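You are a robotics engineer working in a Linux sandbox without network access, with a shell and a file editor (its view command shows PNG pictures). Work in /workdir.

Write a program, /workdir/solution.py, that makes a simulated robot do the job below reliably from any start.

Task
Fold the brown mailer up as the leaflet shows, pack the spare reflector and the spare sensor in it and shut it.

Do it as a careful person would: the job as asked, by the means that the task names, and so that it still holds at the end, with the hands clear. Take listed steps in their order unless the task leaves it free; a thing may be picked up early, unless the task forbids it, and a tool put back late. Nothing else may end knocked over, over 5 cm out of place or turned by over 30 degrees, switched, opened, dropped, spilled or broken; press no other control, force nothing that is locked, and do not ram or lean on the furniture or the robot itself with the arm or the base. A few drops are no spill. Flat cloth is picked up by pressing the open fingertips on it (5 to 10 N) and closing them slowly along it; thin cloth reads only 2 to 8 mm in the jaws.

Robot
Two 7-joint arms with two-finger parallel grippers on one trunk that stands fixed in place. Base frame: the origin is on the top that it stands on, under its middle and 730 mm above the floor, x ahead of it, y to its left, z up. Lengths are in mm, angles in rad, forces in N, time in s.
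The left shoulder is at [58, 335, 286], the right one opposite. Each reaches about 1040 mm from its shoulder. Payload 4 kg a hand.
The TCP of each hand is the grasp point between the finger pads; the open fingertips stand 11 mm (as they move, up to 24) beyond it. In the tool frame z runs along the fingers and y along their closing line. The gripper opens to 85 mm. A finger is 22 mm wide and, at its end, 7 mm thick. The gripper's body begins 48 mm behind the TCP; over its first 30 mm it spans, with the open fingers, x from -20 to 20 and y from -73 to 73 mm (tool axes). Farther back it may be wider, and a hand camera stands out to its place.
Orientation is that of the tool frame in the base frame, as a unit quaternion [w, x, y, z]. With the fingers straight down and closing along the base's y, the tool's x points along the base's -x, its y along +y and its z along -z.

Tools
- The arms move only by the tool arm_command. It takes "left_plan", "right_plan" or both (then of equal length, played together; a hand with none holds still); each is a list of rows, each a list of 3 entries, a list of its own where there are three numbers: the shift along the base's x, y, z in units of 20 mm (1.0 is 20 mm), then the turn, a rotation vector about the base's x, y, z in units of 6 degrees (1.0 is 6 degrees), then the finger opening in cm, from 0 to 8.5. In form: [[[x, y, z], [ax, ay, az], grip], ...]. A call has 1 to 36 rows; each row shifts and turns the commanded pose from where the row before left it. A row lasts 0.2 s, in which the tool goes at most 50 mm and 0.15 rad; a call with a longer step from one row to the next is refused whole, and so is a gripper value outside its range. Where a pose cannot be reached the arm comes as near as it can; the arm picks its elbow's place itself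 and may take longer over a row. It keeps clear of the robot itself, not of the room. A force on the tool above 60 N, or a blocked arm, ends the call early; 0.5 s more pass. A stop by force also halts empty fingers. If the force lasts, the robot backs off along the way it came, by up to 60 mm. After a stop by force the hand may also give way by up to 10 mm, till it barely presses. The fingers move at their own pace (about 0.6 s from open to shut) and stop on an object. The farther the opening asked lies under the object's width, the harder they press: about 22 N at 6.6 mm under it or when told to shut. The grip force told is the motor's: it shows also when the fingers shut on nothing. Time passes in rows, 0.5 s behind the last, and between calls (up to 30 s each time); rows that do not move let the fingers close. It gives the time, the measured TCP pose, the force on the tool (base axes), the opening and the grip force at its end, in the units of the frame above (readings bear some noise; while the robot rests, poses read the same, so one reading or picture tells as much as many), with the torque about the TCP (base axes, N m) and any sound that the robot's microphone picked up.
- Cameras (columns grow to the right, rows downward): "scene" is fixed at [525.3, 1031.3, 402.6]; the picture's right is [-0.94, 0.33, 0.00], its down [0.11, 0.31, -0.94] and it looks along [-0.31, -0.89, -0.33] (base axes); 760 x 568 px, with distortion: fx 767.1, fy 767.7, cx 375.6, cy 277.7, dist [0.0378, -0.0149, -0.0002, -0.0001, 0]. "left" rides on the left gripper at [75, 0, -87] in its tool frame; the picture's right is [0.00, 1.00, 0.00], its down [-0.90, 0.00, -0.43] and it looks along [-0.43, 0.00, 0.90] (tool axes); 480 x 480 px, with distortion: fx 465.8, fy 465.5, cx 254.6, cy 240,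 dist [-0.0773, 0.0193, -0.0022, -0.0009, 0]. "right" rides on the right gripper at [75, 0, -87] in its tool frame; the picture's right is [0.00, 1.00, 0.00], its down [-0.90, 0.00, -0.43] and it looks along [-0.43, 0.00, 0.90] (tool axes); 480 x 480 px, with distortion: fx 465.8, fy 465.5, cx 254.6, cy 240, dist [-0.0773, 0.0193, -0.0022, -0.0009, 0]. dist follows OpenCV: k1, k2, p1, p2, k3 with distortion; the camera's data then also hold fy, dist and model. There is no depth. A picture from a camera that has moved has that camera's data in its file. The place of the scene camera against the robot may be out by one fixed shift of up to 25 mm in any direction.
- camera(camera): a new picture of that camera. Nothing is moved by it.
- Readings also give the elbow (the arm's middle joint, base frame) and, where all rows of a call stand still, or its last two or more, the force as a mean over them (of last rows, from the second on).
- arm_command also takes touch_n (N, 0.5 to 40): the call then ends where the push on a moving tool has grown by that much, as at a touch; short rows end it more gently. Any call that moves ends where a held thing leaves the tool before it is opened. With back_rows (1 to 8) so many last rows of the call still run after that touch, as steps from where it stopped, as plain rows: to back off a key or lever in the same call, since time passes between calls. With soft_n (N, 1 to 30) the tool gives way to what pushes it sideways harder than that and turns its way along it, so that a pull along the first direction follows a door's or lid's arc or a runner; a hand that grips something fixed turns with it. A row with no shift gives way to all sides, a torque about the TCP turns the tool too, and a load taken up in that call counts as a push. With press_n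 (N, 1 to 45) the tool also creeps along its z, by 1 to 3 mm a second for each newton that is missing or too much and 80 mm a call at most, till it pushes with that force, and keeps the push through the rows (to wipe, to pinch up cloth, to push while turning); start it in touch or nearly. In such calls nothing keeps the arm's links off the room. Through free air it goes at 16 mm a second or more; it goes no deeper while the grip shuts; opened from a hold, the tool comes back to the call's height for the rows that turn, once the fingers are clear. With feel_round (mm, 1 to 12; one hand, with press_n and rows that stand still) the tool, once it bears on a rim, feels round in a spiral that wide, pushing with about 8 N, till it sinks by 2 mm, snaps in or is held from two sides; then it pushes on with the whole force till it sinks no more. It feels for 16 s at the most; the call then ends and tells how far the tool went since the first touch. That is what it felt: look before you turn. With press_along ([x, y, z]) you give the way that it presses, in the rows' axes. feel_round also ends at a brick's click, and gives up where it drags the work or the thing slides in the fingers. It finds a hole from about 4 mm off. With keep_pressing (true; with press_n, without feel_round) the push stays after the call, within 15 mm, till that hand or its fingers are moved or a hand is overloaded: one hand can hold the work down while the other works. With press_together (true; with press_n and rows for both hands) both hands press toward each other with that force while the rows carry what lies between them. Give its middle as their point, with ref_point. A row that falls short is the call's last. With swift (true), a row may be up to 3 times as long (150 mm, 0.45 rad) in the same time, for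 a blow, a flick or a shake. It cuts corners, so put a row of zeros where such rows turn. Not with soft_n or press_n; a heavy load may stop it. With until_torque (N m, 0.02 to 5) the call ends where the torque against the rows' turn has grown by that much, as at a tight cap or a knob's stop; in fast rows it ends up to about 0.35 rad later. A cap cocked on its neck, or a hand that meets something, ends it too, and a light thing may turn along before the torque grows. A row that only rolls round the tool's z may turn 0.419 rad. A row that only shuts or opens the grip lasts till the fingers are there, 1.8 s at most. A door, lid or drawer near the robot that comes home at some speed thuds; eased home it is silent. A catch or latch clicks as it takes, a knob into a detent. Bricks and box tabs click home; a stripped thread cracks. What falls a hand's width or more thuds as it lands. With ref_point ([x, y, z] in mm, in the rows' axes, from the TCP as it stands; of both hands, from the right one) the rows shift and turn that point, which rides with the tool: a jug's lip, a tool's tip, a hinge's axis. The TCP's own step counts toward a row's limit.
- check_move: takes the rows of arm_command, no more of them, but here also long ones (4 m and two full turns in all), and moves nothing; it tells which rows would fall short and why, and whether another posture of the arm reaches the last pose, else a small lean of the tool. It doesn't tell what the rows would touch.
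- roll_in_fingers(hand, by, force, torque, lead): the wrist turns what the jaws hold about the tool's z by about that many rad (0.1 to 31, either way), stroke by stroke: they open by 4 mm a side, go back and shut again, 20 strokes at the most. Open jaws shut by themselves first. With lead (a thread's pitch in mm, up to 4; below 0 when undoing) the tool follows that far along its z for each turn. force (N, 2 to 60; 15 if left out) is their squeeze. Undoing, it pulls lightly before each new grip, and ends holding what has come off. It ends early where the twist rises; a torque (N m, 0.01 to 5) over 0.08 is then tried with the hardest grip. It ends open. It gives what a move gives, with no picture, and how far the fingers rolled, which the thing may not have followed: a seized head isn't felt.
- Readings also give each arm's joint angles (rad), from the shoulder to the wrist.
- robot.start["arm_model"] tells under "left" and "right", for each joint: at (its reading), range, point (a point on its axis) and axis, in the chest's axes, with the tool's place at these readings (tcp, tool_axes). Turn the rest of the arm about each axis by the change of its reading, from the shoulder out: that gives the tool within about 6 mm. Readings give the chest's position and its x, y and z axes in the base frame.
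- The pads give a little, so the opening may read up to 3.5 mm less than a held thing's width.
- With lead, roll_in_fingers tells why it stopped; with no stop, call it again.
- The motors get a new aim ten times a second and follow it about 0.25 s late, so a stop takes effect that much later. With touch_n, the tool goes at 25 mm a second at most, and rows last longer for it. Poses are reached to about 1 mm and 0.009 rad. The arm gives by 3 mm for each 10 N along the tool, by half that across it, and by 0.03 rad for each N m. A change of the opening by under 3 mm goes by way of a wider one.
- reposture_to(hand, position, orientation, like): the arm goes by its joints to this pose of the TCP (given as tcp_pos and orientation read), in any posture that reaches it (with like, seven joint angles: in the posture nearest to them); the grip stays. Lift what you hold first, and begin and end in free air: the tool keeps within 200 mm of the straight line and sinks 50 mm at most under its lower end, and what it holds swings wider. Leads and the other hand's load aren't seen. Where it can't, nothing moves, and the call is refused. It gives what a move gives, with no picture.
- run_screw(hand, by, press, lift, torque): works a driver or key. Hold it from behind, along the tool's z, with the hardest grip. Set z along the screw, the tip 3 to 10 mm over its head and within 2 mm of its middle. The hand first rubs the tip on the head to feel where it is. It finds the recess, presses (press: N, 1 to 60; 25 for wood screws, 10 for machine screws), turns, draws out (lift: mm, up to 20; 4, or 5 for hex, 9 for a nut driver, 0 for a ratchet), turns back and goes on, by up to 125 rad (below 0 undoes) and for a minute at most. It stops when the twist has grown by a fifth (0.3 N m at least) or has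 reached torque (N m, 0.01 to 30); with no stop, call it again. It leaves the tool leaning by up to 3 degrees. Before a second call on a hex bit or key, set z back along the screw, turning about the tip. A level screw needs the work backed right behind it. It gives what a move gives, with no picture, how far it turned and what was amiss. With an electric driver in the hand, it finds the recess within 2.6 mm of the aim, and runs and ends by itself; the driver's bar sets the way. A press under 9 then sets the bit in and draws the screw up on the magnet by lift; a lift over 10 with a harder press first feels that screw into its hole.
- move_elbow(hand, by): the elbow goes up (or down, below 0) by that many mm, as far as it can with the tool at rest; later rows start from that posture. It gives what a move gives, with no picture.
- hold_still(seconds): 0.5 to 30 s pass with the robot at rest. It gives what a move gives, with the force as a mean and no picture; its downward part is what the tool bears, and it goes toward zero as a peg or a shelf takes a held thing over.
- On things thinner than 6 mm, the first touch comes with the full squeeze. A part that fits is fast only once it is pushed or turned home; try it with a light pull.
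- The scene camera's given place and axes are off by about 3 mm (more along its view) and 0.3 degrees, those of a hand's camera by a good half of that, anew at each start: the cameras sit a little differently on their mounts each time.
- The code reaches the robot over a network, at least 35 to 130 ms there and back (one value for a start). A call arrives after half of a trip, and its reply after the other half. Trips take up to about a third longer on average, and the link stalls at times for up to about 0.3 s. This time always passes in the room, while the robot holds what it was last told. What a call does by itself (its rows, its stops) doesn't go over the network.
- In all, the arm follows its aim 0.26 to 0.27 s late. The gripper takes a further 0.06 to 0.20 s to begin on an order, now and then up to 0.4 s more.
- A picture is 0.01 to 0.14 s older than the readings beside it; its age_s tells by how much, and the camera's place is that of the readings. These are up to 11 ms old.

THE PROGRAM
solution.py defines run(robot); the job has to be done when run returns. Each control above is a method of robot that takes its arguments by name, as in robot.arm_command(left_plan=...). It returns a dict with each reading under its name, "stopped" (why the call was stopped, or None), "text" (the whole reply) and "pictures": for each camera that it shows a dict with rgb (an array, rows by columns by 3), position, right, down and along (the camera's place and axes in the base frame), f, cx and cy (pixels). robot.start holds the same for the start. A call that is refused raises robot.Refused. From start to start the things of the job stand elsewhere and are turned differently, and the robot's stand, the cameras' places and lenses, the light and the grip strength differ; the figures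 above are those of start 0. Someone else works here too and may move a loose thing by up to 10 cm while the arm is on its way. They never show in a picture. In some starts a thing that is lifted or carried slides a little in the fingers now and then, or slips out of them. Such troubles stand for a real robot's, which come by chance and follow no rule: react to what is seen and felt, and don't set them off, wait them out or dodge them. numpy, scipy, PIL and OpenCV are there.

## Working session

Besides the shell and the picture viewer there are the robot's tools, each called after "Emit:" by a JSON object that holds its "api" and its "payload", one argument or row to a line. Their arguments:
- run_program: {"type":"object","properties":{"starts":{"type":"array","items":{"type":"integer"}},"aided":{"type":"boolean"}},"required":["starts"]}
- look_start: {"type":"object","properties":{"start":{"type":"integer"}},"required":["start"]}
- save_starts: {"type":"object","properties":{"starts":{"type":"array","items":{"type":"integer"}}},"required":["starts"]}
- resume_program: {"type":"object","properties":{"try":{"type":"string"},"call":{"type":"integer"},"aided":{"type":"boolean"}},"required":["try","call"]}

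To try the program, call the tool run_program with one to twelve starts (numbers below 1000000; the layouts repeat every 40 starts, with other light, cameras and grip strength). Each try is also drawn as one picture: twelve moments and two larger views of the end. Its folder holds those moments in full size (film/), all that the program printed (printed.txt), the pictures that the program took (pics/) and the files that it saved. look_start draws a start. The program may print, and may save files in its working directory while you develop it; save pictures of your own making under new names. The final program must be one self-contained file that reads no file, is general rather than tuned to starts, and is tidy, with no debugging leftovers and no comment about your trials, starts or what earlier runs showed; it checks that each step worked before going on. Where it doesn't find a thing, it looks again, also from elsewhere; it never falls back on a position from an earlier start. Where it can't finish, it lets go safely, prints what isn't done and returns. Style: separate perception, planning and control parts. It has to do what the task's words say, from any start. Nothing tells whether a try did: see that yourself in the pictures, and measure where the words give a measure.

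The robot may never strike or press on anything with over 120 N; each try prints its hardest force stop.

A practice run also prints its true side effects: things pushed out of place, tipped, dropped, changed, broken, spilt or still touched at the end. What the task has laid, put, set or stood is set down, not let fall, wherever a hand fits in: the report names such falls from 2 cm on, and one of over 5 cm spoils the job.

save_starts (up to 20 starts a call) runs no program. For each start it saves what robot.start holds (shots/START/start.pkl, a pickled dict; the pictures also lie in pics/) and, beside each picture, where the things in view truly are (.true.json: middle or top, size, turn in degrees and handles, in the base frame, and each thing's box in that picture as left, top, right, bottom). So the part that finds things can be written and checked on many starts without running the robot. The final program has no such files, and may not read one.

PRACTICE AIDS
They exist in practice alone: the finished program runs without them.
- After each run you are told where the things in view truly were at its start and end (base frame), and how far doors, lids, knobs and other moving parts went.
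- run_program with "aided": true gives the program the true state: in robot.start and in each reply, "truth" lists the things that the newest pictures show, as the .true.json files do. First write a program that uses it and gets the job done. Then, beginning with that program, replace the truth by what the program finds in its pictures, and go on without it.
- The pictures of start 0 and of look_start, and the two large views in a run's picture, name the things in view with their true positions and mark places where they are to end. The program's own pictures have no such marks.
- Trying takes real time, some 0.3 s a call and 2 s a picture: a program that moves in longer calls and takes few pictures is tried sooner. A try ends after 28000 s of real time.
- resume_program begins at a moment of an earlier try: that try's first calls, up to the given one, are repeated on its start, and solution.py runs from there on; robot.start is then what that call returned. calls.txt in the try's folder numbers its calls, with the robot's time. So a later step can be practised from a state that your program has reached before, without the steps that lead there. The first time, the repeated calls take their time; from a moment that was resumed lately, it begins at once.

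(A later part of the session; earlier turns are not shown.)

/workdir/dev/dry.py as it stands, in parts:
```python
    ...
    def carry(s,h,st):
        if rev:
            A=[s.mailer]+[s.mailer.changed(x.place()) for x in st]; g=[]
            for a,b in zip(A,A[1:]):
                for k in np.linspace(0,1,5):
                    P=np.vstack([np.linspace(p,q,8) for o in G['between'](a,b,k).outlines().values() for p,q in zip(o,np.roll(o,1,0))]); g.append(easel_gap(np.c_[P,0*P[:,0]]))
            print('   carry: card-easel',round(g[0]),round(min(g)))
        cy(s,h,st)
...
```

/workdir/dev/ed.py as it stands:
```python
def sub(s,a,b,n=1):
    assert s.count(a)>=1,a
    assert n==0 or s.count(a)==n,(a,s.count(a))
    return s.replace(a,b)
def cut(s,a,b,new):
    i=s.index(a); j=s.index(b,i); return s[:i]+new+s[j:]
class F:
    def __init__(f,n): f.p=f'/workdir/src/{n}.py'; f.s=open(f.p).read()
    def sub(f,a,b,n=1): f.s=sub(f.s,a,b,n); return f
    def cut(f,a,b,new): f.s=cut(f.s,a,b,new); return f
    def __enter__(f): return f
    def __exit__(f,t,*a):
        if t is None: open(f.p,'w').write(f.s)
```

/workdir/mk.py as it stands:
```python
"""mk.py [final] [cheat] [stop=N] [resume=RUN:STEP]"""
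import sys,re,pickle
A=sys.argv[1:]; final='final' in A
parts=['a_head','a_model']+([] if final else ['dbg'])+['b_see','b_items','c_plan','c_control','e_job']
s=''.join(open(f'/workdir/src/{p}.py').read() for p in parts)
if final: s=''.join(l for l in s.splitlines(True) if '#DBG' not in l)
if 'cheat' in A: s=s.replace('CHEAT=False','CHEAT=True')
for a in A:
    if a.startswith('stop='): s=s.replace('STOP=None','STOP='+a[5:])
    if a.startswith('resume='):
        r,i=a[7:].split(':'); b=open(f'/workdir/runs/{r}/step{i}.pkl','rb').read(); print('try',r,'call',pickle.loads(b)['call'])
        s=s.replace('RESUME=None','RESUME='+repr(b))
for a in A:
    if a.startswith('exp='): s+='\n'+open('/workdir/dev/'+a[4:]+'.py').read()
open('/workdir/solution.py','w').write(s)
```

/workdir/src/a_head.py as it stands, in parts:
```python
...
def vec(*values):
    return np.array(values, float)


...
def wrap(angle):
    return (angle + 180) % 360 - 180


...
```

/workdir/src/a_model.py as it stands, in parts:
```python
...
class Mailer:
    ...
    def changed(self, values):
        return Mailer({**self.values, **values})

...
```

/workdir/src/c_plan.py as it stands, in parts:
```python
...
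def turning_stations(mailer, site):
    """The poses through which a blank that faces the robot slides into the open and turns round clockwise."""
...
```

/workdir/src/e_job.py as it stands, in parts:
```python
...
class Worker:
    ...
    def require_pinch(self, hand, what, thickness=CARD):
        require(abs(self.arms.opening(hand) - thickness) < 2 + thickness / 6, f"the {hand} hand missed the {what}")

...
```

```bash
cd /workdir && sed -n 360,700p src/e_job.py
```

```text
        for side, u, lifting, azimuth, place, frame in plan_handles(self.mailer, self.site)[:25]:
            hand, pin = HAND[side], tips_on(self.mailer.point(*place), self.mailer.tool(*frame), OPEN)
            goals = {hand: self.look_pose(side), HAND[-side]: shifted(pin, 150 * UP)}
            paths = self.arms.routes(goals)
            paths[HAND[-side]] += [pin]
            paths[hand] += still(1) + front_lift(self.mailer, u, lifting)[1][2::7]
            if self.arms.reaches(paths):
                break
        else:
            raise StepFailed("the hands cannot get at the front wall")
        dbg("handle", side, u, lifting, azimuth, place, frame)  #DBG
        self.arms.travel(goals)
        self.pin_and_check(side, place, frame)
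        if self.mailer["front"] < 31:
            short, long = front_lift(self.mailer, u, lifting)
            self.arms.travel({hand: short[0]}, 130)
            self.follow(hand, short[1:], 4)
            self.follow(hand, long, 8)
            self.ease_back(hand, long[0][1], front_crease(self.mailer, u), 63)
            self.look([side], {"front": 36}, 8)
            require(self.mailer["front"] > 30, "the front wall did not rise")
        path = front_pinch(self.mailer, u, azimuth)
        self.arms.travel({hand: path[0]})
        self.follow(hand, path[1:] + still(3), 8)
        self.require_pinch(hand, "front wall")
        goal = self.site.places["flat"]
        self.arms.travel({HAND[-side]: (goal.point(-side * 120, 40, 160), goal.tool(180), None)})
        self.carry(hand, [goal])
        self.require_pinch(hand, "front wall")
        return side

    def fold_front_wall(self):
        """Brings the blank to the work place and creases the front wall so far that it stays upright."""
        side = self.site.lead if self.lies_at("flat") and self.mailer["front"] > 28 else self.fetch_blank()
        hand = HAND[side]
        self.pin(HAND[-side], (-side * 15, 50, CARD), (side * 180, -10))
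        pose = with_grip(self.arms.here(hand), 60)
        upright, leaning = self.mailer.tool(-side * 90), self.mailer.tool(-side * 90, 20, side * 5)
        self.follow(hand, [pose] * 3 + [(pose[0] + 35 * UP - 22 * self.mailer.v, turn(self.mailer.u, -8) @ pose[1], None)])
        self.look([side], {"front": 36}, 15)
        require(self.lies_at("flat") and self.mailer["front"] > 25, "the blank has not come to the work place")
        crease = front_crease(self.mailer, side * 35)
        self.arms.travel({hand: crease.prop(upright, 25, 72)})
        self.follow(hand, [crease.prop(upright, angle, 63) for angle in (40, 55, 68, 80)]
                    + crease.sweep(upright, (95, 110), 48) + crease.sweep(leaning, (125, 140), 52), 8)
        flat = crease.push(leaning, 175, 52)
        self.arms.follow(hand, [crease.push(leaning, 160, 52), flat, shifted(flat, -5.4 * UP)] + still(1), 3)
        self.follow(hand, crease.sweep(leaning, (165, 150, 135, 120, 100, 85), 52)
                    + [tips_on(self.mailer.point(side * 35, -100, 52), upright)], 8)
        self.look(SIDES, {"front": 86, **{("front ear", side): -39 for side in SIDES}})
        require(self.mailer["front"] > 72, "the front wall does not stay up")

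    def crease_side(self, side):
        """Turns both ears of a side in, and starts the crease of its inner wall."""
        hand, outward = HAND[side], side * self.mailer.u
        front_ear, back_ear, inner = ("front ear", side), ("back ear", side), ("inner", side)
        self.pin(HAND[-side], (-side * 68, 56, CARD), (-side * 80,))
        self.look([side])
        mailer = self.mailer
        if mailer[front_ear] < 70:
            crease, rotation = Crease(mailer.point(side * 104.5, -66.5, 32), outward, mailer.v), mailer.tool(0, 10)
            self.arms.travel({hand: crease.push(rotation, -65, 45)})
            self.follow(hand, crease.sweep(rotation, [*range(-40, 161, 20), 175], 45), 10)
            self.follow(hand, crease.sweep(rotation, (160, 140, 120, 100, 80, 65), 45), 10)
        if mailer[back_ear] < 70:
            crease, rotation = back_ear_crease(mailer, side), mailer.tool(0, 25)
            self.raise_edge(hand, rotation, crease, 62.5, bite=10)
            self.follow(hand, crease.sweep(rotation, (95, 110, 125, 140, 155, 166, 175), 46), 8)
            self.follow(hand, crease.sweep(rotation, (160, 140, 120, 100, 85), 46) + [crease.beside(rotation, 36, 46)], 10)
        if mailer[inner] < 22:
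            crease, rotation = Crease(mailer.point(side * 176, 15, CARD / 2), outward), mailer.tool(0, 12)
            self.raise_edge(hand, rotation, crease, 63)
            self.ease_back(hand, rotation, crease, 63)
        self.look(SIDES, {"front": 80, front_ear: 87, back_ear: 89, inner: 31})
        require(min(self.mailer[front_ear], self.mailer[back_ear]) > 70, "an ear does not stay turned in")
        require(self.mailer[inner] > 22, "the inner wall did not rise")

    @staticmethod
    def ear_pose(mailer, side, angle, hold, lean, sink=0.0, opening=0):
        """The fingers on a back ear, hold = (along the back wall, along the ear), with the wall at angle."""
        crease = Crease(mailer.point(side * 104.5, 66.5, CARD / 2), mailer.v)
        point = crease.at(angle, hold[0]) + hold[1] * crease.along(angle + 90) - sink * UP
        return point, mailer.tool(0, lean), opening

    def pinch_ears(self, sides, angle, hold, lean):
        poses = {HAND[side]: self.ear_pose(self.mailer, side, angle, hold, lean, opening=45) for side in sides}
        self.arms.travel({hand: drawn_back(pose, 45) for hand, pose in poses.items()}, 120)
        require(self.arms.move({hand: [pose] + still(4, 0) for hand, pose in poses.items()}, 15), "an ear is in the way")
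        for hand in poses:
            self.require_pinch(hand, "back ear")

    def raise_back_wall(self, side):
        """Raises the back wall by its ears, in strokes between which the hands take a new grip in turn. The blank
        slides forward meanwhile so that the lid clears the mast. The hand of the other side goes on holding."""
        def slid(angle):
            share = np.interp(angle, (16, 24, 32, 40, 48), (1, 0.95, 0.65, 0.3, 0))
            place = between(self.site.places["flat"], self.site.places["rising"], share).place()
            return self.mailer.changed({**place, "back": angle})

        for hand in HANDS:
            self.arms.go_home(hand)
        for stroke in range(7):
            start = self.mailer["back"]
            end = 90 if start > 48 else start + 31
            hold, lean = (14 + 0.45 * start, 50 - start / 12), start if start < 20 else -3
            self.pinch_ears([side] if stroke else SIDES, start, hold, lean)
            if stroke:
                self.let_go(HAND[-side])
                self.pinch_ears([-side], start, hold, lean)
            self.both(lambda k: [self.ear_pose(slid(angle), k, angle, hold, lean + angle - start, (angle - start) / 15)
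                                 for angle in np.linspace(start, end, 7)], 10)
            self.let_go(HAND[side])
            self.mailer = slid(end)
            self.look([side], {"back": end - 2}, 12)
            if self.mailer["back"] > 83:
                return
        raise StepFailed("the back wall is not upright")

    def right_front_wall(self, side):
        """Pushes the front wall just past upright, so that its ears lie below the wall tops."""
        crease, rotation = front_crease(self.mailer, side * 55), self.mailer.tool(0, 17)
        self.arms.travel({HAND[side]: crease.push(rotation, 62, 50)})
        self.follow(HAND[side], crease.sweep(rotation, (80, 90, 95, 95, 95, 85, 70, 60), 50), 6)

    def bend_wall_over(self, hand, wall):
        """Raises the outer panel, creases the strip on its top and leads the inner panel over the ears."""
        self.arms.travel({hand: wall.under_edge(0, 25, 8)})
        self.follow(hand, [wall.under_edge(*folds) for folds in ((0, 35), (2, 50), (10, 60), (18, 68))]
                    + [wall.on_inner_panel(outer, 10, 62, 36) for outer in (30, 45, 60, 75, 90)], 8)
        self.follow(hand, [wall.on_inner_panel(*state) for state in ((75, 7, 52, 36), (60, 4, 40, 36), (52, 2, 36, 34))], 8)
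        self.follow(hand, [wall.on_inner_panel(*state) for state in ((58, 3, 40, 20), (66, 4, 44, 8), (80, 4, 44, 7))], 6)
        over_strip = ((109, 79), (106, 76), (103, 72), (101, 68), (99, 64), (98, 61), (100, 58), (103, 57))
        self.follow(hand, [wall.at(*place) for place in over_strip] + still(2), 2)
        self.follow(hand, [wall.at(103, 70), wall.at(125, 80), wall.at(160, 80)] + still(2, 50), 8)
        over_ears = ((42, 42, 30), (60, 50, 40), (75, 58, 46), (90, 66, 52))
        self.follow(hand, [wall.on_inner_panel(*folds, 35, 50) for folds in over_ears], 8)

    def seat_wall(self, hand, wall):
        """Closes the fingers low on the rolled wall so that its tabs find their slots, and presses them home.
        Tells whether they clicked."""
        clicks = self.arms.clicks
        for width, z in ((44, 28), (40, 16), (40, 6), (30, 6), (22, 7), (15, 8)):
            self.follow(hand, [wall.astride(z, width)], 4)
        self.follow(hand, [wall.at(104.5, 8, width=9)] * 3, 3)
        self.follow(hand, [wall.at(105, 7, tilt=3, width=9), wall.at(105.5, 7, tilt=6, width=9)] + still(2), 3)
        self.follow(hand, [wall.at(104.5, 7, width=9)] + still(3, 24), 3)
        self.follow(hand, [wall.on_top(10, 78, 24)] + still(3, 0), 20)
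        for v in (10, -30, 35):
            self.follow(hand, [wall.on_top(v, 78), wall.on_top(v, 68)], 20)
            self.follow(hand, [wall.on_top(v, 58)] * 3, 2)
            if self.arms.clicks > clicks:
                self.follow(hand, [wall.on_top(v, 51)] * 2, 2)
            self.follow(hand, [wall.on_top(v, 78)])
            if self.arms.clicks >= clicks + 2:
                break
        return self.arms.clicks > clicks

    def roll_wall(self, side):
        wall = SideWall(self.mailer, side)
        self.bend_wall_over(HAND[side], wall)
        if not self.seat_wall(HAND[side], wall):
            raise DeadEnd("the side wall did not click home")
        self.mailer = self.mailer.changed({(panel, side): 90 for panel in ("outer", "top", "inner")})

    def hold_wall(self, side, v):
        """Holds the box by a finished side wall."""
        pose = with_grip(tips_on(self.mailer.point(side * 104.5, v, 20), self.mailer.tool(0, 15), 9), 40)
        self.arms.travel({HAND[side]: shifted(pose, 60 * UP)})
        self.follow(HAND[side], [pose] + still(4, 0) + [with_grip(shifted(pose, -2.5 * UP), 0)], 20)
        self.require_pinch(HAND[side], "side wall", 9.5)

    def slide_box(self, side, stage):
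        """Slides the box by its held side wall to the place for that stage, unless it lies near there."""
        goal = self.site.places[stage]
        if np.linalg.norm(goal.origin - self.mailer.origin) > 25:
            self.stand_by(HAND[-side])
            self.carry(HAND[side], [goal])

    def release_wall(self, side):
        pose = with_grip(self.arms.here(HAND[side]), 35)
        self.follow(HAND[side], [pose] * 3 + [shifted(pose, 100 * UP)])

    def close_first_side(self, side):
        self.raise_back_wall(side)
        self.right_front_wall(side)
        self.roll_wall(side)

    def close_second_side(self, side):
        self.hold_wall(-side, 25)
        if self.arms.opening(HAND[side]) < 14:
            self.let_go(HAND[side])
        self.mailer = self.mailer.changed({"back": 85, "front": 87})
        self.look([side], shift=10)
        self.roll_wall(side)
        self.slide_box(-side, "wings")
        self.release_wall(-side)
        upright = {("outer", k): 90 for k in SIDES}
        self.look(SIDES, upright)
        require(min(self.mailer[wall] for wall in upright) > 72, "a side wall has sprung open")
        self.mailer = self.mailer.changed(upright)


class Closer(Folder):
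    """Shuts the lid. Its angles count from upright toward the front."""

    def lid_crease(self, u=0.0, v=66.5):
        return Crease(self.mailer.point(u, v, 64.5), UP, -self.mailer.v)

    def crease_tuck(self, side):
        """Bends the tuck flap over while the other hand holds the box."""
        self.look(SIDES, {"lid": 0}, where="above")
        self.hold_wall(-side, -20)
        self.slide_box(-side, "tuck")
        hand, lid = HAND[side], self.lid_crease(side * 55)
        root = self.mailer.outlines()["lid"][1:3].mean(0) - lid.point
        rest = np.degrees(np.arctan2(-root @ self.mailer.v, root[2]))

        def on_flap(angle, flap, radius, opening=0):
            return tips_at(lid.at(angle, 130) + radius * lid.along(flap), self.mailer.tool(side * 90, flap), opening)

        flap = rest + max(self.mailer["tuck"], 4)
        grip = on_flap(rest, flap, 28, 60)
        self.arms.travel({hand: drawn_back(grip, 55)}, 330)
        self.follow(hand, [grip] + [on_flap(rest, flap, 28)] * 4, 20)
        self.require_pinch(hand, "tuck flap")
        bend = ((-8, 15), (-14, 35), (-22, 55), (-28, 70), (-32, 80), (-32, 80))
        self.follow(hand, [on_flap(*angles, 28) for angles in bend if angles[1] > flap], 10, spin=5.7)
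        self.require_pinch(hand, "tuck flap")
        self.follow(hand, [on_flap(*angles, 28) for angles in ((-10, 68), (14, 68), (6, 60))]
                    + [on_flap(6, 60, 28, 40)] * 3 + [on_flap(6, 60, 85, 40)], 15, spin=5.7)
        self.arms.travel({hand: (self.mailer.point(side * 230, -80, 300), self.mailer.tool(side * 60), None)})
        self.slide_box(-side, "wings")
        self.release_wall(-side)
        self.look(SIDES, {"lid": 2, "tuck": 53}, where="above")
        require(self.mailer["tuck"] > 28, "the tuck flap does not stay bent")

    def wing_pose(self, side, angle, fold, opening=0):
        """The fingers on a wing that is folded in by fold, with the lid at angle."""
        lid = self.lid_crease(side * 96.5)
        wing = side * self.mailer.u * cos(fold) + lid.along(angle + 90) * sin(fold)
        rotation = tool_frame(-lid.along(angle) * cos(20) - wing * sin(20), wing)
        return tips_at(lid.at(angle, 80) + 42 * wing, rotation, opening)

    def enter_wings(self):
        """Turns both wings in and lowers the lid till they stand between the side walls."""
        self.arms.travel({HAND[side]: drawn_back(self.wing_pose(side, 5, 0, 70), 45) for side in SIDES})
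        self.both(lambda side: [self.wing_pose(side, 5, 0, 70)] + [self.wing_pose(side, 5, 0)] * 4, 20)
        for hand in HANDS:
            self.require_pinch(hand, "wing")
        self.both(lambda side: [self.wing_pose(side, 4, fold) for fold in (20, 40, 60, 80, 95, 95)], 12, spin=6.9)
        slide = self.site.places["shut"].origin - self.site.places["wings"].origin
        if slide.any():
            self.mailer = self.mailer.changed({"x": self.mailer["x"] + slide[0], "y": self.mailer["y"] + slide[1]})
            self.both(lambda side: [self.wing_pose(side, 4, 95)] * 2, 7)
        self.both(lambda side: [self.wing_pose(side, *angles) for angles in ((12, 95), (22, 95), (32, 95))], 8)
        self.both(lambda side: [self.wing_pose(side, angle, 93) for angle in (42, 50, 50)], 8)

    def leave_wing(self, side):
        pose = self.wing_pose(side, 50, 90, 22)
        self.follow(HAND[side], [pose] * 4 + [drawn_back(pose, 42)], 25)
        self.follow(HAND[side], [(self.mailer.point(side * 130, -120, 135), self.mailer.tool(0, 55), 22),
                                 (self.mailer.point(side * 190, -125, 165), self.mailer.tool(0, 45), 0)])

    def shut_lid(self, side):
        """One finger takes the lid over and brings it down while the other steers the tuck flap in."""
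        self.enter_wings()
        mailer, steering, pressing = self.mailer, HAND[side], HAND[-side]
        lid, behind, ahead = self.lid_crease(v=69), mailer.tool(180, -10), mailer.tool(0, 22)

        def on_lid(angle, depth=1.5):
            return shifted(lid.push(behind, angle, 24), depth * lid.along(angle + 90))

        def on_flap(angle, fold, radius):
            return Crease(lid.at(angle, 130), UP, -mailer.v).push(ahead, angle + fold, radius)

        self.leave_wing(-side)
        self.follow(pressing, [(mailer.point(-side * 190, -60, 230), mailer.tool(0), 0)])
        self.arms.travel({pressing: on_lid(50, -12)}, 230)
        self.follow(pressing, [on_lid(50, -3), on_lid(52), on_lid(52)], 5)
        self.leave_wing(side)
        self.follow(steering, [(mailer.point(side * 120, -110, 220), ahead, 0), on_flap(52, 30, 45)])
        for state in ((53, 60, 44), (53, 80, 40), (53, 100, 36), (54, 112, 34)):
            self.follow(steering, [on_flap(*state)] * 2, 6)
        for angle, fold, radius in ((60, 111, 32), (65, 109, 32), (70, 107, 30), (75, 105, 24), (79, 102, 17)):
            self.both(lambda k: [on_flap(angle, fold, radius) if k == side else on_lid(angle + 1)] * 2, 5)
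        self.follow(steering, [shifted(self.arms.here(steering), 10 * UP - 25 * mailer.v), (mailer.point(0, -90, 150), ahead, 0)])
        self.follow(pressing, [on_lid(angle) for angle in (84, 88, 92, 92)], 3)
        self.follow(steering, [tips_on(mailer.point(0, -45, z), mailer.tool(0, 10)) for z in (100, 75)])
        self.follow(steering, [tips_on(mailer.point(0, -45, 58), mailer.tool(0, 10))] * 3, 3)
        self.both(lambda k: [shifted(self.arms.here(HAND[k]), 100 * UP + k * aside * mailer.u) for aside in (0, 130)])
        self.mailer = mailer.changed({"back": 87, "tuck": 85, **{("wing", k): 89 for k in SIDES}})
        self.look(SIDES, {"lid": 95}, 10, "side")
        require(self.mailer["back"] + self.mailer["lid"] > 173, "the lid does not stay shut")


class Job(Packer, Closer):
    """All the steps in their order."""

    def steps(self):
        """What each step is called, the step, its arguments, and the folds that a failed attempt leaves in doubt."""
        def sided(side, *panels):
            return [(panel, side) for panel in panels]

        yield "finding the mailer and the spare parts", self.survey, (), []
        for name in self.items:
            yield "making room", self.clear_away, (name,), ["front"]
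        lead = self.site.lead
        yield "turning the blank round", self.turn_blank, (), sided(-1, "back ear")
        yield "the front wall", self.fold_front_wall, (), ["front", *sided(1, "front ear"), *sided(-1, "front ear")]
        for side in SIDES:
            yield "the ears", self.crease_side, (side,), sided(side, "front ear", "back ear", "inner")
        yield "the first side wall", self.close_first_side, (lead,), ["back", *sided(lead, "outer", "top", "inner")]
        yield "the second side wall", self.close_second_side, (-lead,), sided(-lead, "outer", "top", "inner")
        for name in self.items:
            yield f"packing the {name}", self.pack, (name,), ["lid"]
        yield "the tuck flap", self.crease_tuck, (lead,), ["lid", "tuck"]
        yield "shutting the lid", self.shut_lid, (lead,), ["lid", "tuck", *sided(1, "wing"), *sided(-1, "wing")]


def run(robot):
    job = Job(robot)
    dbg_count = -1  #DBG
    for what, *step in job.steps():
        dbg_count += 1  #DBG
        if dbg_step(job, dbg_count, what): continue  #DBG
        try:
            job.attempt(*step)
        except DeadEnd as trouble:
            print(f"Not done: {what} ({trouble}), and all that comes after it.")
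            break
    else:
        print("Done: the mailer is folded, packed and shut.")
    if STOP: return  #DBG
    job.hands_off()
```

```bash
cd /workdir && cat src/c_control.py src/dbg.py; cat dev/dry.py
```

```text
# ------------------------------------------------------------------------------------------
# Control
# ------------------------------------------------------------------------------------------


class StepFailed(Exception):
    """A step did not come out as it should."""


class DeadEnd(Exception):
    """Trying the step again will not help."""


class Arms:
    """Takes the hands through waypoints (position, rotation, opening); None keeps an entry as it is."""

    ROWS = 36
    CRUISE = 150
    HOME = [1.05, 0.2, 1.03, 1.65, -0.17, 1.39, 0.0]

    def __init__(self, robot):
        self.robot = robot
        self.reply = robot.start
        self.aim = {hand: self.pose(hand) for hand in HANDS}
        self.grip = {hand: float(np.clip(self.opening(hand), 0, OPEN)) for hand in HANDS}
        self.homes = {hand: [360, SIDE[hand] * 250, 330] for hand in HANDS}
        self.clicks = 0
        dbg_note(robot.start)  #DBG

    def pose(self, hand):
        w, x, y, z = self.reply[hand + "_orientation"]
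        return vec(*self.reply[hand + "_tcp_pos"]), Rotation.from_quat([x, y, z, w]).as_matrix()

    def force(self, hand):
        return vec(*self.reply[hand + "_contact_force"])

    def opening(self, hand):
        return self.reply[hand + "_opening"]

    def swing(self, hand):  #DBG
        outward = heading(bearing(wrist_from_shoulder(hand, *self.pose(hand))) + SIDE[hand] * 90)  #DBG
        return (self.reply[hand + "_elbow"] - SHOULDER[hand]) @ outward  #DBG

    def elbow_sticks_out(self, hand, goal):
        """Whether the elbow stands outward of the wrist, and would come outward of the shoulder at goal."""
        now, then = (bearing(wrist_from_shoulder(hand, *pose[:2])) for pose in (self.here(hand), goal))
        elbow = self.reply[hand + "_elbow"] - SHOULDER[hand]
        return SIDE[hand] * (turn(UP, -now) @ elbow)[1] > 20 and SIDE[hand] * (turn(UP, then - now) @ elbow)[1] > 0

    def here(self, hand):
        return (*self.aim[hand], self.grip[hand])

    def picture(self, camera):
        reply = self.robot.camera(camera=camera)
        dbg_note(reply, camera)  #DBG
        return reply["pictures"][camera]

    def _rows(self, paths, speed, spin):
        """Rows for each hand, the waypoint that each row leads to, and the waypoints filled in."""
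        rows, filled, owner = {hand: [] for hand in paths}, {hand: [] for hand in paths}, []
        for i in range(max(map(len, paths.values()))):
            steps = {}
            for hand, path in paths.items():
                last = filled[hand][-1] if i else self.here(hand)
                new = [old if entry is None else entry for entry, old in zip(path[min(i, len(path) - 1)], last)]
                filled[hand].append(new)
                steps[hand] = new[0] - last[0], turn_vector(new[1] @ last[1].T), new[2]
            count = int(max(1, *(np.ceil(max(np.linalg.norm(shift) / speed, np.linalg.norm(twist) / spin))
                                 for shift, twist, _ in steps.values())))
            for hand, (shift, twist, opening) in steps.items():
                rows[hand] += [[(shift / count / 20).tolist(), (twist / count / 6).tolist(), opening / 10]] * count
            owner += [i] * count
        return rows, owner, filled

    def move(self, paths, speed=45, spin=8, carrying=False, **options):
        """Plays the paths together, at speed mm and spin degrees a row. Tells whether they ran to their end."""
        rows, owner, filled = self._rows(paths, speed, spin)
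        for first in range(0, len(owner), self.ROWS):
            plans = {hand + "_plan": rows[hand][first:first + self.ROWS] for hand in paths}
            self.reply = self.robot.arm_command(**plans, **options)
            self.clicks += sum(line.count("click") for line in self.reply["text"].split("\n") if "heard" in line)
            stopped, short = self.reply["stopped"], "out of reach" in self.reply["text"]
            dbg_note(self.reply)  #DBG
            if stopped or short:
                break
        dbg_move(self, filled)  #DBG
        for hand in paths:
            self.aim[hand] = self.pose(hand) if stopped or short else tuple(filled[hand][-1][:2])
            self.grip[hand] = filled[hand][-1][2]
        if stopped and "left the tool" in stopped and not carrying:
            row = first + int(stopped.split("row ")[1].split()[0].strip(":")) - 1
            rest = owner[min(row, len(owner) - 1)]
            return self.move({hand: filled[hand][rest:] for hand in paths}, speed, spin, **options)
        return not stopped and not short

    def follow(self, hand, path, speed=45, spin=8, **options):
        return self.move({hand: path}, speed, spin, **options)

    def feel(self, hand, shift, force, speed=5):
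        """Goes straight on by shift, or till the tool meets that force. Returns how far it went."""
        (position, rotation), length = self.aim[hand], np.linalg.norm(shift)
        if self.follow(hand, [(position + shift, None, None)], speed, carrying=True, touch_n=force):
            return length
        gone = (self.pose(hand)[0] - position) @ shift / length
        if "row's line" in (self.reply["stopped"] or ""):
            self.aim[hand] = position + gone * shift / length, rotation
        return gone

    def trouble(self):
        return self.reply["stopped"] or "out of reach"

    def route(self, hand, goal, height=CRUISE):
        wound = -SIDE[hand] * np.degrees(self.reply[hand + "_joint angles"][6])
        return free_route(hand, self.here(hand), goal, height, wound)

    def routes(self, goals, height=CRUISE):
        """Routes of equal length for these hands, so that they come down together."""
        paths = {hand: self.route(hand, goal, height) for hand, goal in goals.items()}
        length = max(map(len, paths.values()))
        for path in paths.values():
            path[-1:-1] = [path[-2]] * (length - len(path))
        return paths

    def travel(self, goals, height=CRUISE):
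        """Goes through free air to a waypoint for each hand, and comes to rest there. What the readings then
        show of a lasting offset is taken into the aim."""
        def go():
            return self.move({hand: path + path[-1:] * 3 for hand, path in self.routes(goals, height).items()}, spin=8.4)

        for hand, goal in goals.items():
            if self.elbow_sticks_out(hand, goal):
                self.go_home(hand)
        if not go():
            for hand in [hand for hand in goals if f"{hand} hand out of reach" in self.reply["text"]]:
                self.go_home(hand)
            if self.reply["stopped"] or not go():
                raise StepFailed(f"a hand did not get to its place ({self.trouble()})")
        for hand in goals:
            self.aim[hand] = 0.7 * self.aim[hand][0] + 0.3 * self.pose(hand)[0], self.aim[hand][1]

    def go_home(self, hand):
        """Brings the arm by its joints, high over the bench, into a plain posture with the elbow tucked in."""
        position, rotation, opening = self.here(hand)
        lifted = eased(hand, (vec(*position[:2], max(position[2], 330)), rotation, opening))
        if not self.follow(hand, [lifted]) and self.reply["stopped"]:
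            raise StepFailed(f"the {hand} hand cannot rise ({self.trouble()})")
        with suppress(self.robot.Refused):
            self.reply = self.robot.reposture_to(hand=hand, position=self.homes[hand], orientation=[0, 1, 0, 0],
                                                 like=self.HOME)
            dbg_note(self.reply); dbg("REPOSTURE", hand, self.pose(hand)[0], "sw%.0f" % self.swing(hand), self.reply["stopped"])  #DBG
            self.aim[hand] = self.pose(hand)

    def draw_in(self):
        """Draws hands that stand far out in along their own arms, where nothing can be in the way."""
        for hand in HANDS:
            position, rotation, _ = self.here(hand)
            if SIDE[hand] * position[1] > 400:
                near = SHOULDER[hand] * (1, 1, 0) + 230 * heading(bearing(position - SHOULDER[hand])) + 400 * UP
                self.follow(hand, [(near, rotation, None)], 35)

    def reaches(self, paths):
        """Asks the robot whether the hands can go along these paths together."""
        rows, _, _ = self._rows(paths, 1000, 90)
        try:
            reply = self.robot.check_move(**{hand + "_plan": rows[hand] for hand in paths})
        except self.robot.Refused:
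            return False
        NCALL[0] += 1; dbg("check", *paths, reply["text"][:200])  #DBG
        return "short" not in reply["text"]

import sys, pickle, json, time
np.set_printoptions(precision=1, suppress=True, linewidth=200)
LOG=open('log.txt','w'); TRUTH={}; SEEN=[]; DBG_FIT=[]; NCALL=[-1]; NSHOT=[0]; CHEAT=False; RESUME=None; STOP=None
TN={'front':'front wall','back':'back wall','lid':'lid','tuck':'tuck flap'}; SHORT={'front':'F','back':'B','lid':'Lid','tuck':'T'}
for _s,_n in((1,'right'),(-1,'left')):
    for _a,_b,_c in(('front ear','front ear','fe'),('back ear','back ear','be'),('outer','outer wall','O'),('top','wall top','T'),('inner','inner wall','I'),('wing','lid wing','W')): TN[_a,_s]=_n+' '+_b; SHORT[_a,_s]=_n[0]+_c
def dbg(*a): print(*a,file=LOG,flush=True)
def dbg_caller():
    f=sys._getframe(1)
    while f.f_code.co_name in('move','follow','both','travel','go','feel','picture','view','glance','look','dbg_move','dbg_note','dbg_seen','dbg_track','dbg_item','<dictcomp>','<listcomp>','<lambda>'): f=f.f_back
    return f"{f.f_code.co_name}:{f.f_lineno}"
LASTR={}
def dbg_note(r,camera=None):
    NCALL[0]+=1; LASTR.update({k:v for k,v in r.items() if k.endswith('_opening')})
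    SEEN[:]=[t['name'] for t in r.get('truth',[])]
    for t in r.get('truth',[]): TRUTH[t['name']]=t
    if camera:
        NSHOT[0]+=1
        with open('shots.jsonl','a') as f: print(json.dumps(dict(camera=camera,at=dbg_caller(),truth=TRUTH,seen=SEEN,call=NCALL[0],opening=LASTR[camera+'_opening'])),file=f)
def dbg_true():
    t=TRUTH['brown mailer']; v=dict(x=t['centre'][0],y=t['centre'][1],yaw=t['yaw'])
    v.update({k:TRUTH['brown mailer '+n]['now'] for k,n in TN.items() if 'brown mailer '+n in TRUTH}); return v
LAST={}
def dbg_state():
    if 'brown mailer' not in TRUTH: return ''
    t=TRUTH['brown mailer']; v=dbg_true(); o=''
    for k in v:
        if abs(v[k]-LAST.get(k,0))>1.5: o+=f" {SHORT.get(k,k)}={v[k]:.0f}"; LAST[k]=v[k]
    return o+(f" tilt{t['tilt']}" if t['tilt'] else '')
def dbg_move(s,filled):
    f=lambda v:','.join(f'{x:.0f}' for x in v); o=f"#{NCALL[0]} {dbg_caller()}"
    for h in filled:
        p,R=s.pose(h); j=s.reply[h+'_joint angles'][6]; e=p-filled[h][-1][0]; F=s.force(h)
        o+=f" {h[0]} {f(p)}"+(f" e{f(e)}" if abs(e).max()>2.5 else '')+(f" F{f(F)}" if abs(F).max()>2 else '')+f" g{s.opening(h):.0f}"+(f" j7={j}" if abs(j)>2.95 else '')+(f" EL{f(s.reply[h+'_elbow'])}" if abs(s.reply[h+'_elbow'][1])>370 else '')+(f" sw{s.swing(h):.0f}" if abs(s.swing(h))>45 else '')
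    dbg(o.replace('-0,','0,').replace('-0 ','0 '),'|'+dbg_state(),s.reply['stopped'] or '',*[l[:200] for l in s.reply['text'].split('\n') if 'reach' in l or 'heard' in l])
def dbg_track(mailer,doubts,shift,n,eyes):
    with open('tracks.pkl','ab') as f: pickle.dump(dict(values=mailer.values,doubts=doubts,shift=shift,shots=list(range(NSHOT[0]-n,NSHOT[0])),mounts=eyes.mounts,gains=eyes.gains,at=dbg_caller()),f)
def dbg_seen(m,mis,doubts):
    o=f"SEEN#{NCALL[0]} {dbg_caller()} mis={mis:.3f} {m['x']:.1f},{m['y']:.1f},{m['yaw']:.1f} "+' '.join(f"{SHORT[k]}={m[k]:.0f}" for k in doubts or ())
    if 'brown mailer' in TRUTH:
        v=dbg_true(); bad={k:v[k] for k in v if abs(wrap(v[k]-m[k]))>(1.6 if k in ('x','y','yaw') else 6)}
        if bad: o+=' OFF '+' '.join(f"{SHORT.get(k,k)}:{m[k]:.0f}/{v[k]:.0f}" for k in bad)
        if CHEAT: m=m.changed({k:x for k,x in bad.items() if abs(wrap(x-m[k]))>(2.5 if k in ('x','y','yaw') else 8)})
    dbg(o); return m
def dbg_item(it,*scores):
    o=f"ITEM#{NCALL[0]} {dbg_caller()} {it.name} {it.centre[:2]} {it.yaw:.0f} {[round(float(x),2) for x in scores]}"
    t=TRUTH.get('spare '+it.name)
    if t: o+=f" err {it.centre[:2]-vec(*t['centre'][:2])+(6.5*heading(t['yaw'])[:2] if it.name=='sensor' else 0)} {wrap(2*(it.yaw-t['yaw']))/2:.0f} z{t['centre'][2]} t{t['tilt']}"
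    dbg(o)
def dbg_step(job,i,what):
    if RESUME:
        S=pickle.loads(RESUME)
        if i==0:
            job.mailer=Mailer(S['mailer']); job.items={n:Item(n,*x) for n,x in S['items'].items()}; job.use_site(Site(np.unpackbits(S['bench'],count=BENCH.points[...,0].size).reshape(BENCH.points.shape[:2])>0,S['walled']))
            job.eyes.mounts,job.eyes.gains=S['eyes']; job.arms.aim,job.arms.grip=S['arms']; NCALL[0]=S['call']
        if i<S['step']: return True
    if STOP and i>=STOP: return True
    dbg(f"STEP {i} {what} call={NCALL[0]} clock={job.arms.reply.get('clock',0):.0f}")
    if job.mailer: pickle.dump(dict(step=i,call=NCALL[0],mailer=job.mailer.values,walled=job.site.lead<0,items={n:(t.centre,t.yaw) for n,t in job.items.items()},bench=np.packbits(job.site.bench),eyes=(job.eyes.mounts,job.eyes.gains),arms=(job.arms.aim,job.arms.grip)),open(f'step{i}.pkl','wb'))
"""dry run of solution.py without perception: reach, joint limits, hand-hand distance, easel and wall.  N or N:dx:dy:dyaw"""
import sys; sys.path.insert(0,'/workdir/dev')
from fake import Fake
from lay import truth
from data import true_values
import numpy as np
for arg in sys.argv[1:]:
    n,*off=map(int,arg.split(':'))
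    G={}; exec(compile(open('/workdir/solution.py').read(),'sol','exec'),G); T=truth(n); print('start',arg)
    f=Fake(n,(280,0,90)); f.check_move=lambda **k:dict(text='ok'); f.truth=f.start['truth']=[]
    rev=n in(3,9); WALL=640
    def local(P):
        e=T['leaflet']; return (P-G['vec'](*e['centre'][:2],0))@G['turn'](G['UP'],e['yaw'])
    def easel_gap(balls):
        L=local(balls[:,:3]); a=L[:,1]+96.5; z=L[:,2]; s=G['unit'](G['vec'](190,265)); t=np.clip(a*s[0]+z*s[1],0,326)
        d=np.hypot(a-t*s[0],z-t*s[1]); d=np.where((a*s[1]-z*s[0]>0)&(z<265)&(a>0),0,d)
        return (np.hypot(d,np.maximum(abs(L[:,0])-210,0))-balls[:,3]).min()
    def survey(s):
        s.overview(); v=true_values(T)
        for k,d in zip(('x','y','yaw'),off): v[k]+=d
        s.mailer=G['Mailer'](v); P=G['BENCH'].points; b=(P[...,0]<(WALL if rev else 350))&(P[...,0]>-60)
        if rev:
            L=local(P); b&=~((L[...,0]<210)&(L[...,1]>-96)); b&=(L[...,0]<915)&(P[...,1]<T['leaflet']['centre'][1]+240)
        s.use_site(G['Site'](b,rev)); print({k:(round(p['x']),round(p['y'])) for k,p in s.site.places.items()})
        s.items={k:G['Item'](k,T['spare '+k]['centre'],T['spare '+k]['yaw']) for k in G['Item'].SIZES if 'spare '+k in T}
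    def glance(s,sides,doubts=None,shift=0): s.mailer=s.mailer.changed(doubts or {})
    G['Surveyor'].survey=survey; G['Worker'].glance=glance; G['Eyes'].view=lambda s,h:None
    G['fit_outline']=lambda v,it,*a:(1,it); G['judge_item']=lambda *a:(1,1)
    sw=G['Folder'].seat_wall; G['Folder'].seat_wall=lambda s,h,w:sw(s,h,w) or True
    cy=G['Folder'].carry
    def carry(s,h,st):
        if rev:
            A=[s.mailer]+[s.mailer.changed(x.place()) for x in st]; g=[]
            for a,b in zip(A,A[1:]):
                for k in np.linspace(0,1,5):
                    P=np.vstack([np.linspace(p,q,8) for o in G['between'](a,b,k).outlines().values() for p,q in zip(o,np.roll(o,1,0))]); g.append(easel_gap(np.c_[P,0*P[:,0]]))
            print('   carry: card-easel',round(g[0]),round(min(g)))
        cy(s,h,st)
    G['Folder'].carry=carry
    def req(c,t):
        if not c and not any(w in t for w in('missed','bear','click')): print('   req',t)
    G['require']=req
    op=G['Arms'].opening; G['Arms'].opening=lambda s,h:op(s,h)+(8 if op(s,h) in(43,33) else 0)
    ac=f.arm_command; FIX=G['robot_balls']()
    def hook(h,p,R,g,bad):
        b=G['hand_balls']((p,R,g)); v={'robot':G['gap'](b,FIX)}
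        if rev: v.update(easel=easel_gap(b),wall=WALL-(b[:,0]+b[:,3]).max())
        for k,e in v.items():
            if e<10: bad[h+' '+k]=min(bad.get(h+' '+k,99),round(e))
    f.hook=hook
    def arm(**k):
        import io,contextlib
        o=io.StringIO()
        with contextlib.redirect_stdout(o): r=ac(**k)
        for h in('left_plan','right_plan'):
            for row in k.get(h,[]): assert np.linalg.norm(row[0])<=2.5 and np.linalg.norm(row[1])*6<=8.59 and 0<=row[2]<=8.5,row
        f.rows+=len(k.get('left_plan') or k.get('right_plan'))+3
        if o.getvalue():
            fr=sys._getframe(1)
            while fr.f_code.co_name in("move","follow","both","travel","look","go","feel"): fr=fr.f_back
            print(fr.f_code.co_name,fr.f_lineno,o.getvalue().strip().replace('np.float64','').replace('array',''))
        return r
    f.arm_command=arm; f.rows=0
    G['run'](f); print('calls',f.n,'time',f.rows*.2)
```

```bash
cd /workdir && python3 - <<'E'
import sys; sys.path.insert(0,'dev')
from ed import F
with F('c_plan') as f:
    f.sub('''    def off_wall(self, waypoint):''','''    def slide(self, mailer, goal):
        """The stations on the blank's way to goal. On a walled bench it first goes sideways, past the easel."""
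        return [goal] if self.lead > 0 else [mailer.changed({"y": goal["y"]}), goal]

    def off_wall(self, waypoint):''')
    f.sub('((mailer["yaw"] - 95) % 360)','((mailer["yaw"] - 100) % 360)')
    f.sub('vec(-125, 45, 0) + max(2.5 * share - 1.5, 0) * vec(30, 35, 0)','vec(-150, 45, 0) + max(2.5 * share - 1.5, 0) * vec(55, 10, 0)')
    f.sub('''"yaw": wrap(yaw)}))
    return stations''','''"yaw": wrap(yaw)}))
    return site.slide(mailer, stations[0]) + stations[1:]''')
with F('e_job') as f:
    f.sub('''        self.carry(hand, [goal])
        self.require_pinch(hand, "front wall")''','''        self.carry(hand, self.site.slide(self.mailer, goal))
        self.require_pinch(hand, "front wall")''')
    f.sub('''        stations = [self.mailer, *turning_stations(self.mailer, site), site.places["flat"]]
''','''        stations = [self.mailer, *turning_stations(self.mailer, site)]
        stations += site.slide(stations[-1], site.places["flat"])
''')
E
python3 mk.py && python3 dev/dry.py 3 9 2>&1 | cut -c1-220; rm -f step*.pkl
```

```text
start 3
{'flat': (378, -150), 'rising': (440, -150), 'wings': (285, -150), 'tuck': (242, -140), 'shut': (178, -160)}
   carry: card-easel 48 48
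   carry: card-easel 60 60
fold_front_wall 1595 !! 52 {'hh': 28} {'right': ([ 415.3, -187.1,   61.1])}
fold_front_wall 1598 !! 53 {'hh': 28} {'right': ([ 400.8, -187.1,   27.4])}
fold_front_wall 1599 !! 54 {'hh': 29} {'right': ([ 477.5, -185. ,   76.2])}
fold_front_wall 1601 !! 55 {'hh': 28} {'left': ([462.5,   0. , 250. ]), 'right': ([ 462.5, -300. ,  250. ])}
crease_side 1619 !! 67 {'hh': 9} {'left': ([289.7, -90.8,  33.9])}
crease_side 1620 !! 68 {'hh': 10} {'left': ([289.7,  -9.5,  72.4])}
crease_side 1619 !! 87 {'hh': 10} {'right': ([ 289.7, -209.2,   33.9])}
crease_side 1620 !! 88 {'hh': 11} {'right': ([ 289.7, -290.5,   72.4])}
go_home 1167 !! 96 {'left j6': (1.96)} {'left': ([462.5,  -0. , 330. ])}
   carry: card-easel 242 242
   carry: card-easel 248 248
crease_tuck 1774 !! 202 {'right j6': (1.98)} {'right': ([ 153.1, -195. ,  295.3])}
crease_tuck 1778 !! 204 {'right j6': (2.03)} {'right': ([ 158.6, -195. ,  183.8])}
crease_tuck 1780 !! 205 {'right j6': (2.04)} {'right': ([ 282.8, -195. ,  247.6])}
crease_tuck 1782 !! 206 {'right j6': (1.98)} {'right': ([ 322.5, -370. ,  300. ])}
   carry: card-easel 251 248
leave_wing 1811 !! 217 {'left j6': (1.99)} {'left': ([261.5, -63.5, 106.4])}
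shut_lid 1839 !! 236 {'hh': 19} {'right': ([ 226.7, -160. ,  100.7])}
shut_lid 1840 !! 237 {'hh': 17} {'right': ([ 226.7, -160. ,   83.7])}
shut_lid 1841 !! 238 {'hh': 18} {'left': ([128.4, -30. , 189.7]), 'right': ([ 226.7, -290. ,  183.7])}
Done: the mailer is folded, packed and shut.
calls 242 time 654.4000000000001
start 9
{'flat': (378, -290), 'rising': (440, -290), 'wings': (285, -150), 'tuck': (242, -140), 'shut': (178, -160)}
   carry: card-easel 21 19
   carry: card-easel 34 34
fold_front_wall 1595 !! 45 {'hh': 28} {'right': ([ 415.3, -327.1,   61.1])}
fold_front_wall 1598 !! 46 {'hh': 28} {'right': ([ 400.8, -327.1,   27.4])}
fold_front_wall 1599 !! 47 {'hh': 29} {'right': ([ 477.5, -325. ,   76.2])}
fold_front_wall 1601 !! 48 {'hh': 32} {'left': ([ 451. , -128.9,  250. ]), 'right': ([ 462.5, -440. ,  250. ])}
crease_side 1619 !! 60 {'hh': 9} {'left': ([ 289.7, -230.8,   33.9])}
crease_side 1620 !! 61 {'hh': 10} {'left': ([ 289.7, -149.5,   72.4])}
raise_edge 1499 !! 65 {'left easel': 6} {'left': ([367.5, -28. ,  27.9])}
crease_side 1619 !! 80 {'hh': 10} {'right': ([ 289.7, -349.2,   33.9])}
crease_side 1620 !! 81 {'hh': 11} {'right': ([ 289.7, -430.5,   72.4])}
close_second_side 1744 !! 143 {'left j6': (1.96)} {'left': ([ 451. , -128.9,  250. ])}
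   carry: card-easel 170 62
crease_tuck 1762 !! 190 {'left j6': (1.96)} {'left': ([405., -10., 390.]), 'right': ([ 405., -290.,  390.])}
   carry: card-easel 62 62
   carry: card-easel 98 62
leave_wing 1811 !! 210 {'left j6': (1.99)} {'left': ([261.5, -63.5, 106.4])}
shut_lid 1839 !! 229 {'hh': 19} {'right': ([ 226.7, -160. ,  100.7])}
shut_lid 1840 !! 230 {'hh': 17} {'right': ([ 226.7, -160. ,   83.7])}
shut_lid 1841 !! 231 {'hh': 18} {'left': ([128.4, -30. , 189.7]), 'right': ([ 226.7, -290. ,  183.7])}
Done: the mailer is folded, packed and shut.
calls 235 time 643.4000000000001
```

Emit:
{"api": "run_program", "payload": {
  "starts": [3,9],
  "aided": true
}}

```text
start 3: the program ran to its end; ended at 799 s after 304 calls; force stops 0; side effects: none; picture: runs/071_start3/film.png
truly, at the start (base frame, mm): brown mailer middle [177.0, 94.0, 2.0], turned -115.0 degrees; spare reflector middle [163.0, -202.0, 9.0], turned -124.0 degrees; brown mailer inside top [180.0, 93.0, 3.0], turned -115.0 degrees; spare sensor middle [313.0, 363.0, 11.0], turned -155.0 degrees; leaflet middle [496.0, 413.0, 133.0], turned -88.0 degrees; brown mailer lid middle [352.0, 11.0, 2.0], turned to -0.0 degrees (shut 90.0, open 0.0); brown mailer tuck flap middle [436.0, -29.0, 2.0], turned to -0.0 degrees (shut 90.0, open 0.0); brown mailer left lid wing middle [405.0, 119.0, 2.0], turned to 0.0 degrees (shut 90.0, open 0.0); brown mailer back wall middle [265.0, 52.0, 2.0], turned to -0.0 degrees (shut 90.0, open 0.0); brown mailer right lid wing middle [302.0, -99.0, 2.0], turned to 0.0 degrees (shut 90.0, open 0.0); brown mailer left back ear middle [322.0, 175.0, 2.0], turned to 0.0 degrees (shut 90.0, open 0.0); brown mailer right back ear middle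 [206.0, -69.0, 2.0], turned to 0.0 degrees (shut 90.0, open 0.0); brown mailer left inner wall middle [266.0, 283.0, 2.0], turned to 0.0 degrees (shut 90.0, open 0.0); brown mailer left outer wall middle [237.0, 221.0, 2.0], turned to 0.0 degrees (shut 90.0, open 0.0); brown mailer left wall top middle [252.0, 252.0, 2.0], turned to 0.0 degrees (shut 90.0, open 0.0); brown mailer right outer wall middle [117.0, -32.0, 2.0], turned to 0.0 degrees (shut 90.0, open 0.0)
truly, at the end (base frame, mm): brown mailer middle [185.0, -161.0, 2.0], turned 90.0 degrees; brown mailer left wall top middle [184.0, -266.0, 64.0], turned to 92.2 degrees (shut 90.0, open 0.0); brown mailer right wall top middle [185.0, -55.0, 65.0], turned to 88.6 degrees (shut 90.0, open 0.0); brown mailer left front ear middle [223.0, -266.0, 34.0], turned to 89.5 degrees (shut 90.0, open 0.0); brown mailer right front ear middle [225.0, -56.0, 34.0], turned to 89.5 degrees (shut 90.0, open 0.0); brown mailer left outer wall middle [184.0, -269.0, 33.0], turned to 89.5 degrees (shut 90.0, open 0.0); brown mailer left lid wing middle [179.0, -258.0, 38.0], turned to 89.0 degrees (shut 90.0, open 0.0); brown mailer right outer wall middle [185.0, -52.0, 33.0], turned to 89.5 degrees (shut 90.0, open 0.0); brown mailer left inner wall middle [184.0, -262.0, 33.0], turned to 87.2 degrees (shut 90.0, open 0.0); brown mailer right lid wing middle [180.0, -63.0, 38.0], turned to 89.0 degrees (shut 90.0, open 0.0); brown mailer right inner wall middle [185.0, -59.0, 34.0], turned to 90.7 degrees (shut 90.0, open 0.0); brown mailer lid middle [178.0, -161.0, 62.0], turned to 96.3 degrees (shut 90.0, open 0.0); brown mailer front wall middle [254.0, -161.0, 33.0], turned to 85.2 degrees (shut 90.0, open 0.0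); brown mailer tuck flap middle [246.0, -161.0, 32.0], turned to 82.6 degrees (shut 90.0, open 0.0); brown mailer back wall middle [116.0, -160.0, 33.0], turned to 85.8 degrees (shut 90.0, open 0.0)
truly, parts that move: brown mailer lid turns from 90 (shut) to 0 (open) degrees: -0 at the start, -24.2 to 96.3 on the way, 96.3 at the end; brown mailer tuck flap turns from 90 (shut) to 0 (open) degrees: -0 at the start, -0 to 109.5 on the way, 82.6 at the end; brown mailer left lid wing turns from 90 (shut) to 0 (open) degrees: 0 at the start, 0 to 95.8 on the way, 89 at the end; brown mailer back wall turns from 90 (shut) to 0 (open) degrees: -0 at the start, -0.2 to 90.5 on the way, 85.8 at the end; brown mailer right lid wing turns from 90 (shut) to 0 (open) degrees: 0 at the start, 0 to 96.2 on the way, 89 at the end; brown mailer left back ear turns from 90 (shut) to 0 (open) degrees: 0 at the start, 0 to 172 on the way, 89.5 at the end; brown mailer right back ear turns from 90 (shut) to 0 (open) degrees: 0 at the start, 0 to 172 on the way, 89.5 at the end; brown mailer left inner wall turns from 90 (shut) to 0 (open) degrees: 0 at the start, 0 to 109.3 on the way, 87.2 at the end
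Done: the mailer is folded, packed and shut.

start 9: the program ran to its end; ended at 787 s after 313 calls; force stops 0; side effects: none; picture: runs/071_start9/film.png
truly, at the start (base frame, mm): brown mailer middle [130.0, -121.0, 2.0], turned -91.0 degrees; spare reflector middle [82.0, -558.0, 9.0], turned 98.0 degrees; brown mailer inside top [134.0, -121.0, 3.0], turned -91.0 degrees; spare sensor middle [257.0, 226.0, 11.0], turned 43.0 degrees; leaflet middle [473.0, 209.0, 133.0], turned -82.0 degrees; brown mailer tuck flap middle [417.0, -125.0, 2.0], turned to -0.0 degrees (shut 90.0, open 0.0); brown mailer left lid wing middle [327.0, -3.0, 2.0], turned to 0.0 degrees (shut 90.0, open 0.0); brown mailer lid middle [324.0, -123.0, 2.0], turned to -0.0 degrees (shut 90.0, open 0.0); rusty roller middle [165.0, -934.0, 28.0], turned -90.0 degrees; brown mailer left back ear middle [228.0, 13.0, 2.0], turned to 0.0 degrees (shut 90.0, open 0.0); brown mailer right lid wing middle [324.0, -244.0, 2.0], turned to 0.0 degrees (shut 90.0, open 0.0); roller cradle middle [165.0, -970.0, 10.0], turned -90.0 degrees
truly, at the end (base frame, mm): brown mailer middle [380.0, -289.0, 2.0], turned 89.0 degrees; spare reflector middle [82.0, -558.0, 9.0], turned 98.0 degrees; brown mailer inside top [376.0, -289.0, 3.0], turned 89.0 degrees; spare sensor middle [257.0, 226.0, 11.0], turned 43.0 degrees; brown mailer right lid wing middle [304.0, -167.0, 131.0], turned to 0.2 degrees (shut 90.0, open 0.0); brown mailer right wall top middle [382.0, -184.0, 65.0], turned to 85.0 degrees (shut 90.0, open 0.0); brown mailer left lid wing middle [300.0, -408.0, 131.0], turned to 0.2 degrees (shut 90.0, open 0.0); brown mailer right inner wall middle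 [382.0, -188.0, 34.0], turned to 94.3 degrees (shut 90.0, open 0.0); brown mailer right outer wall middle [382.0, -180.0, 33.0], turned to 89.5 degrees (shut 90.0, open 0.0); brown mailer lid middle [302.0, -288.0, 129.0], turned to -0.2 degrees (shut 90.0, open 0.0); brown mailer right front ear middle [421.0, -185.0, 34.0], turned to 89.5 degrees (shut 90.0, open 0.0); brown mailer tuck flap middle [294.0, -288.0, 221.0], turned to -0.0 degrees (shut 90.0, open 0.0); brown mailer left wall top middle [379.0, -394.0, 65.0], turned to 90.7 degrees (shut 90.0, open 0.0); brown mailer back wall middle [311.0, -288.0, 33.0], turned to 85.0 degrees (shut 90.0, open 0.0); brown mailer left inner wall middle [379.0, -390.0, 33.0], turned to 88.6 degrees (shut 90.0, open 0.0); brown mailer left outer wall middle [379.0, -398.0, 33.0], turned to 89.5 degrees (shut 90.0, open 0.0)
truly, parts that move: brown mailer tuck flap turns from 90 (shut) to 0 (open) degrees: -0 at the start, -0 to -0 on the way, -0 at the end; brown mailer left lid wing turns from 90 (shut) to 0 (open) degrees: 0 at the start, 0 to 0.3 on the way, 0.2 at the end; brown mailer lid turns from 90 (shut) to 0 (open) degrees: -0 at the start, -0.2 to 0.2 on the way, -0.2 at the end; brown mailer left back ear turns from 90 (shut) to 0 (open) degrees: 0 at the start, 0 to 172 on the way, 89.5 at the end; brown mailer right lid wing turns from 90 (shut) to 0 (open) degrees: 0 at the start, 0 to 0.4 on the way, 0.2 at the end; brown mailer right back ear turns from 90 (shut) to 0 (open) degrees: 0 at the start, 0 to 172 on the way, 89.5 at the end; brown mailer back wall turns from 90 (shut) to 0 (open) degrees: -0 at the start, -0.2 to 87.7 on the way, 85 at the end; brown mailer right outer wall turns from 90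 (shut) to 0 (open) degrees: 0 at the start, 0 to 90.5 on the way, 89.5 at the end
fold front wall: the pinning hand does not bear on the blank
close second side: a hand did not get to its place (out of reach)
Not done: the second side wall (the side wall did not click home), and all that comes after it.
```

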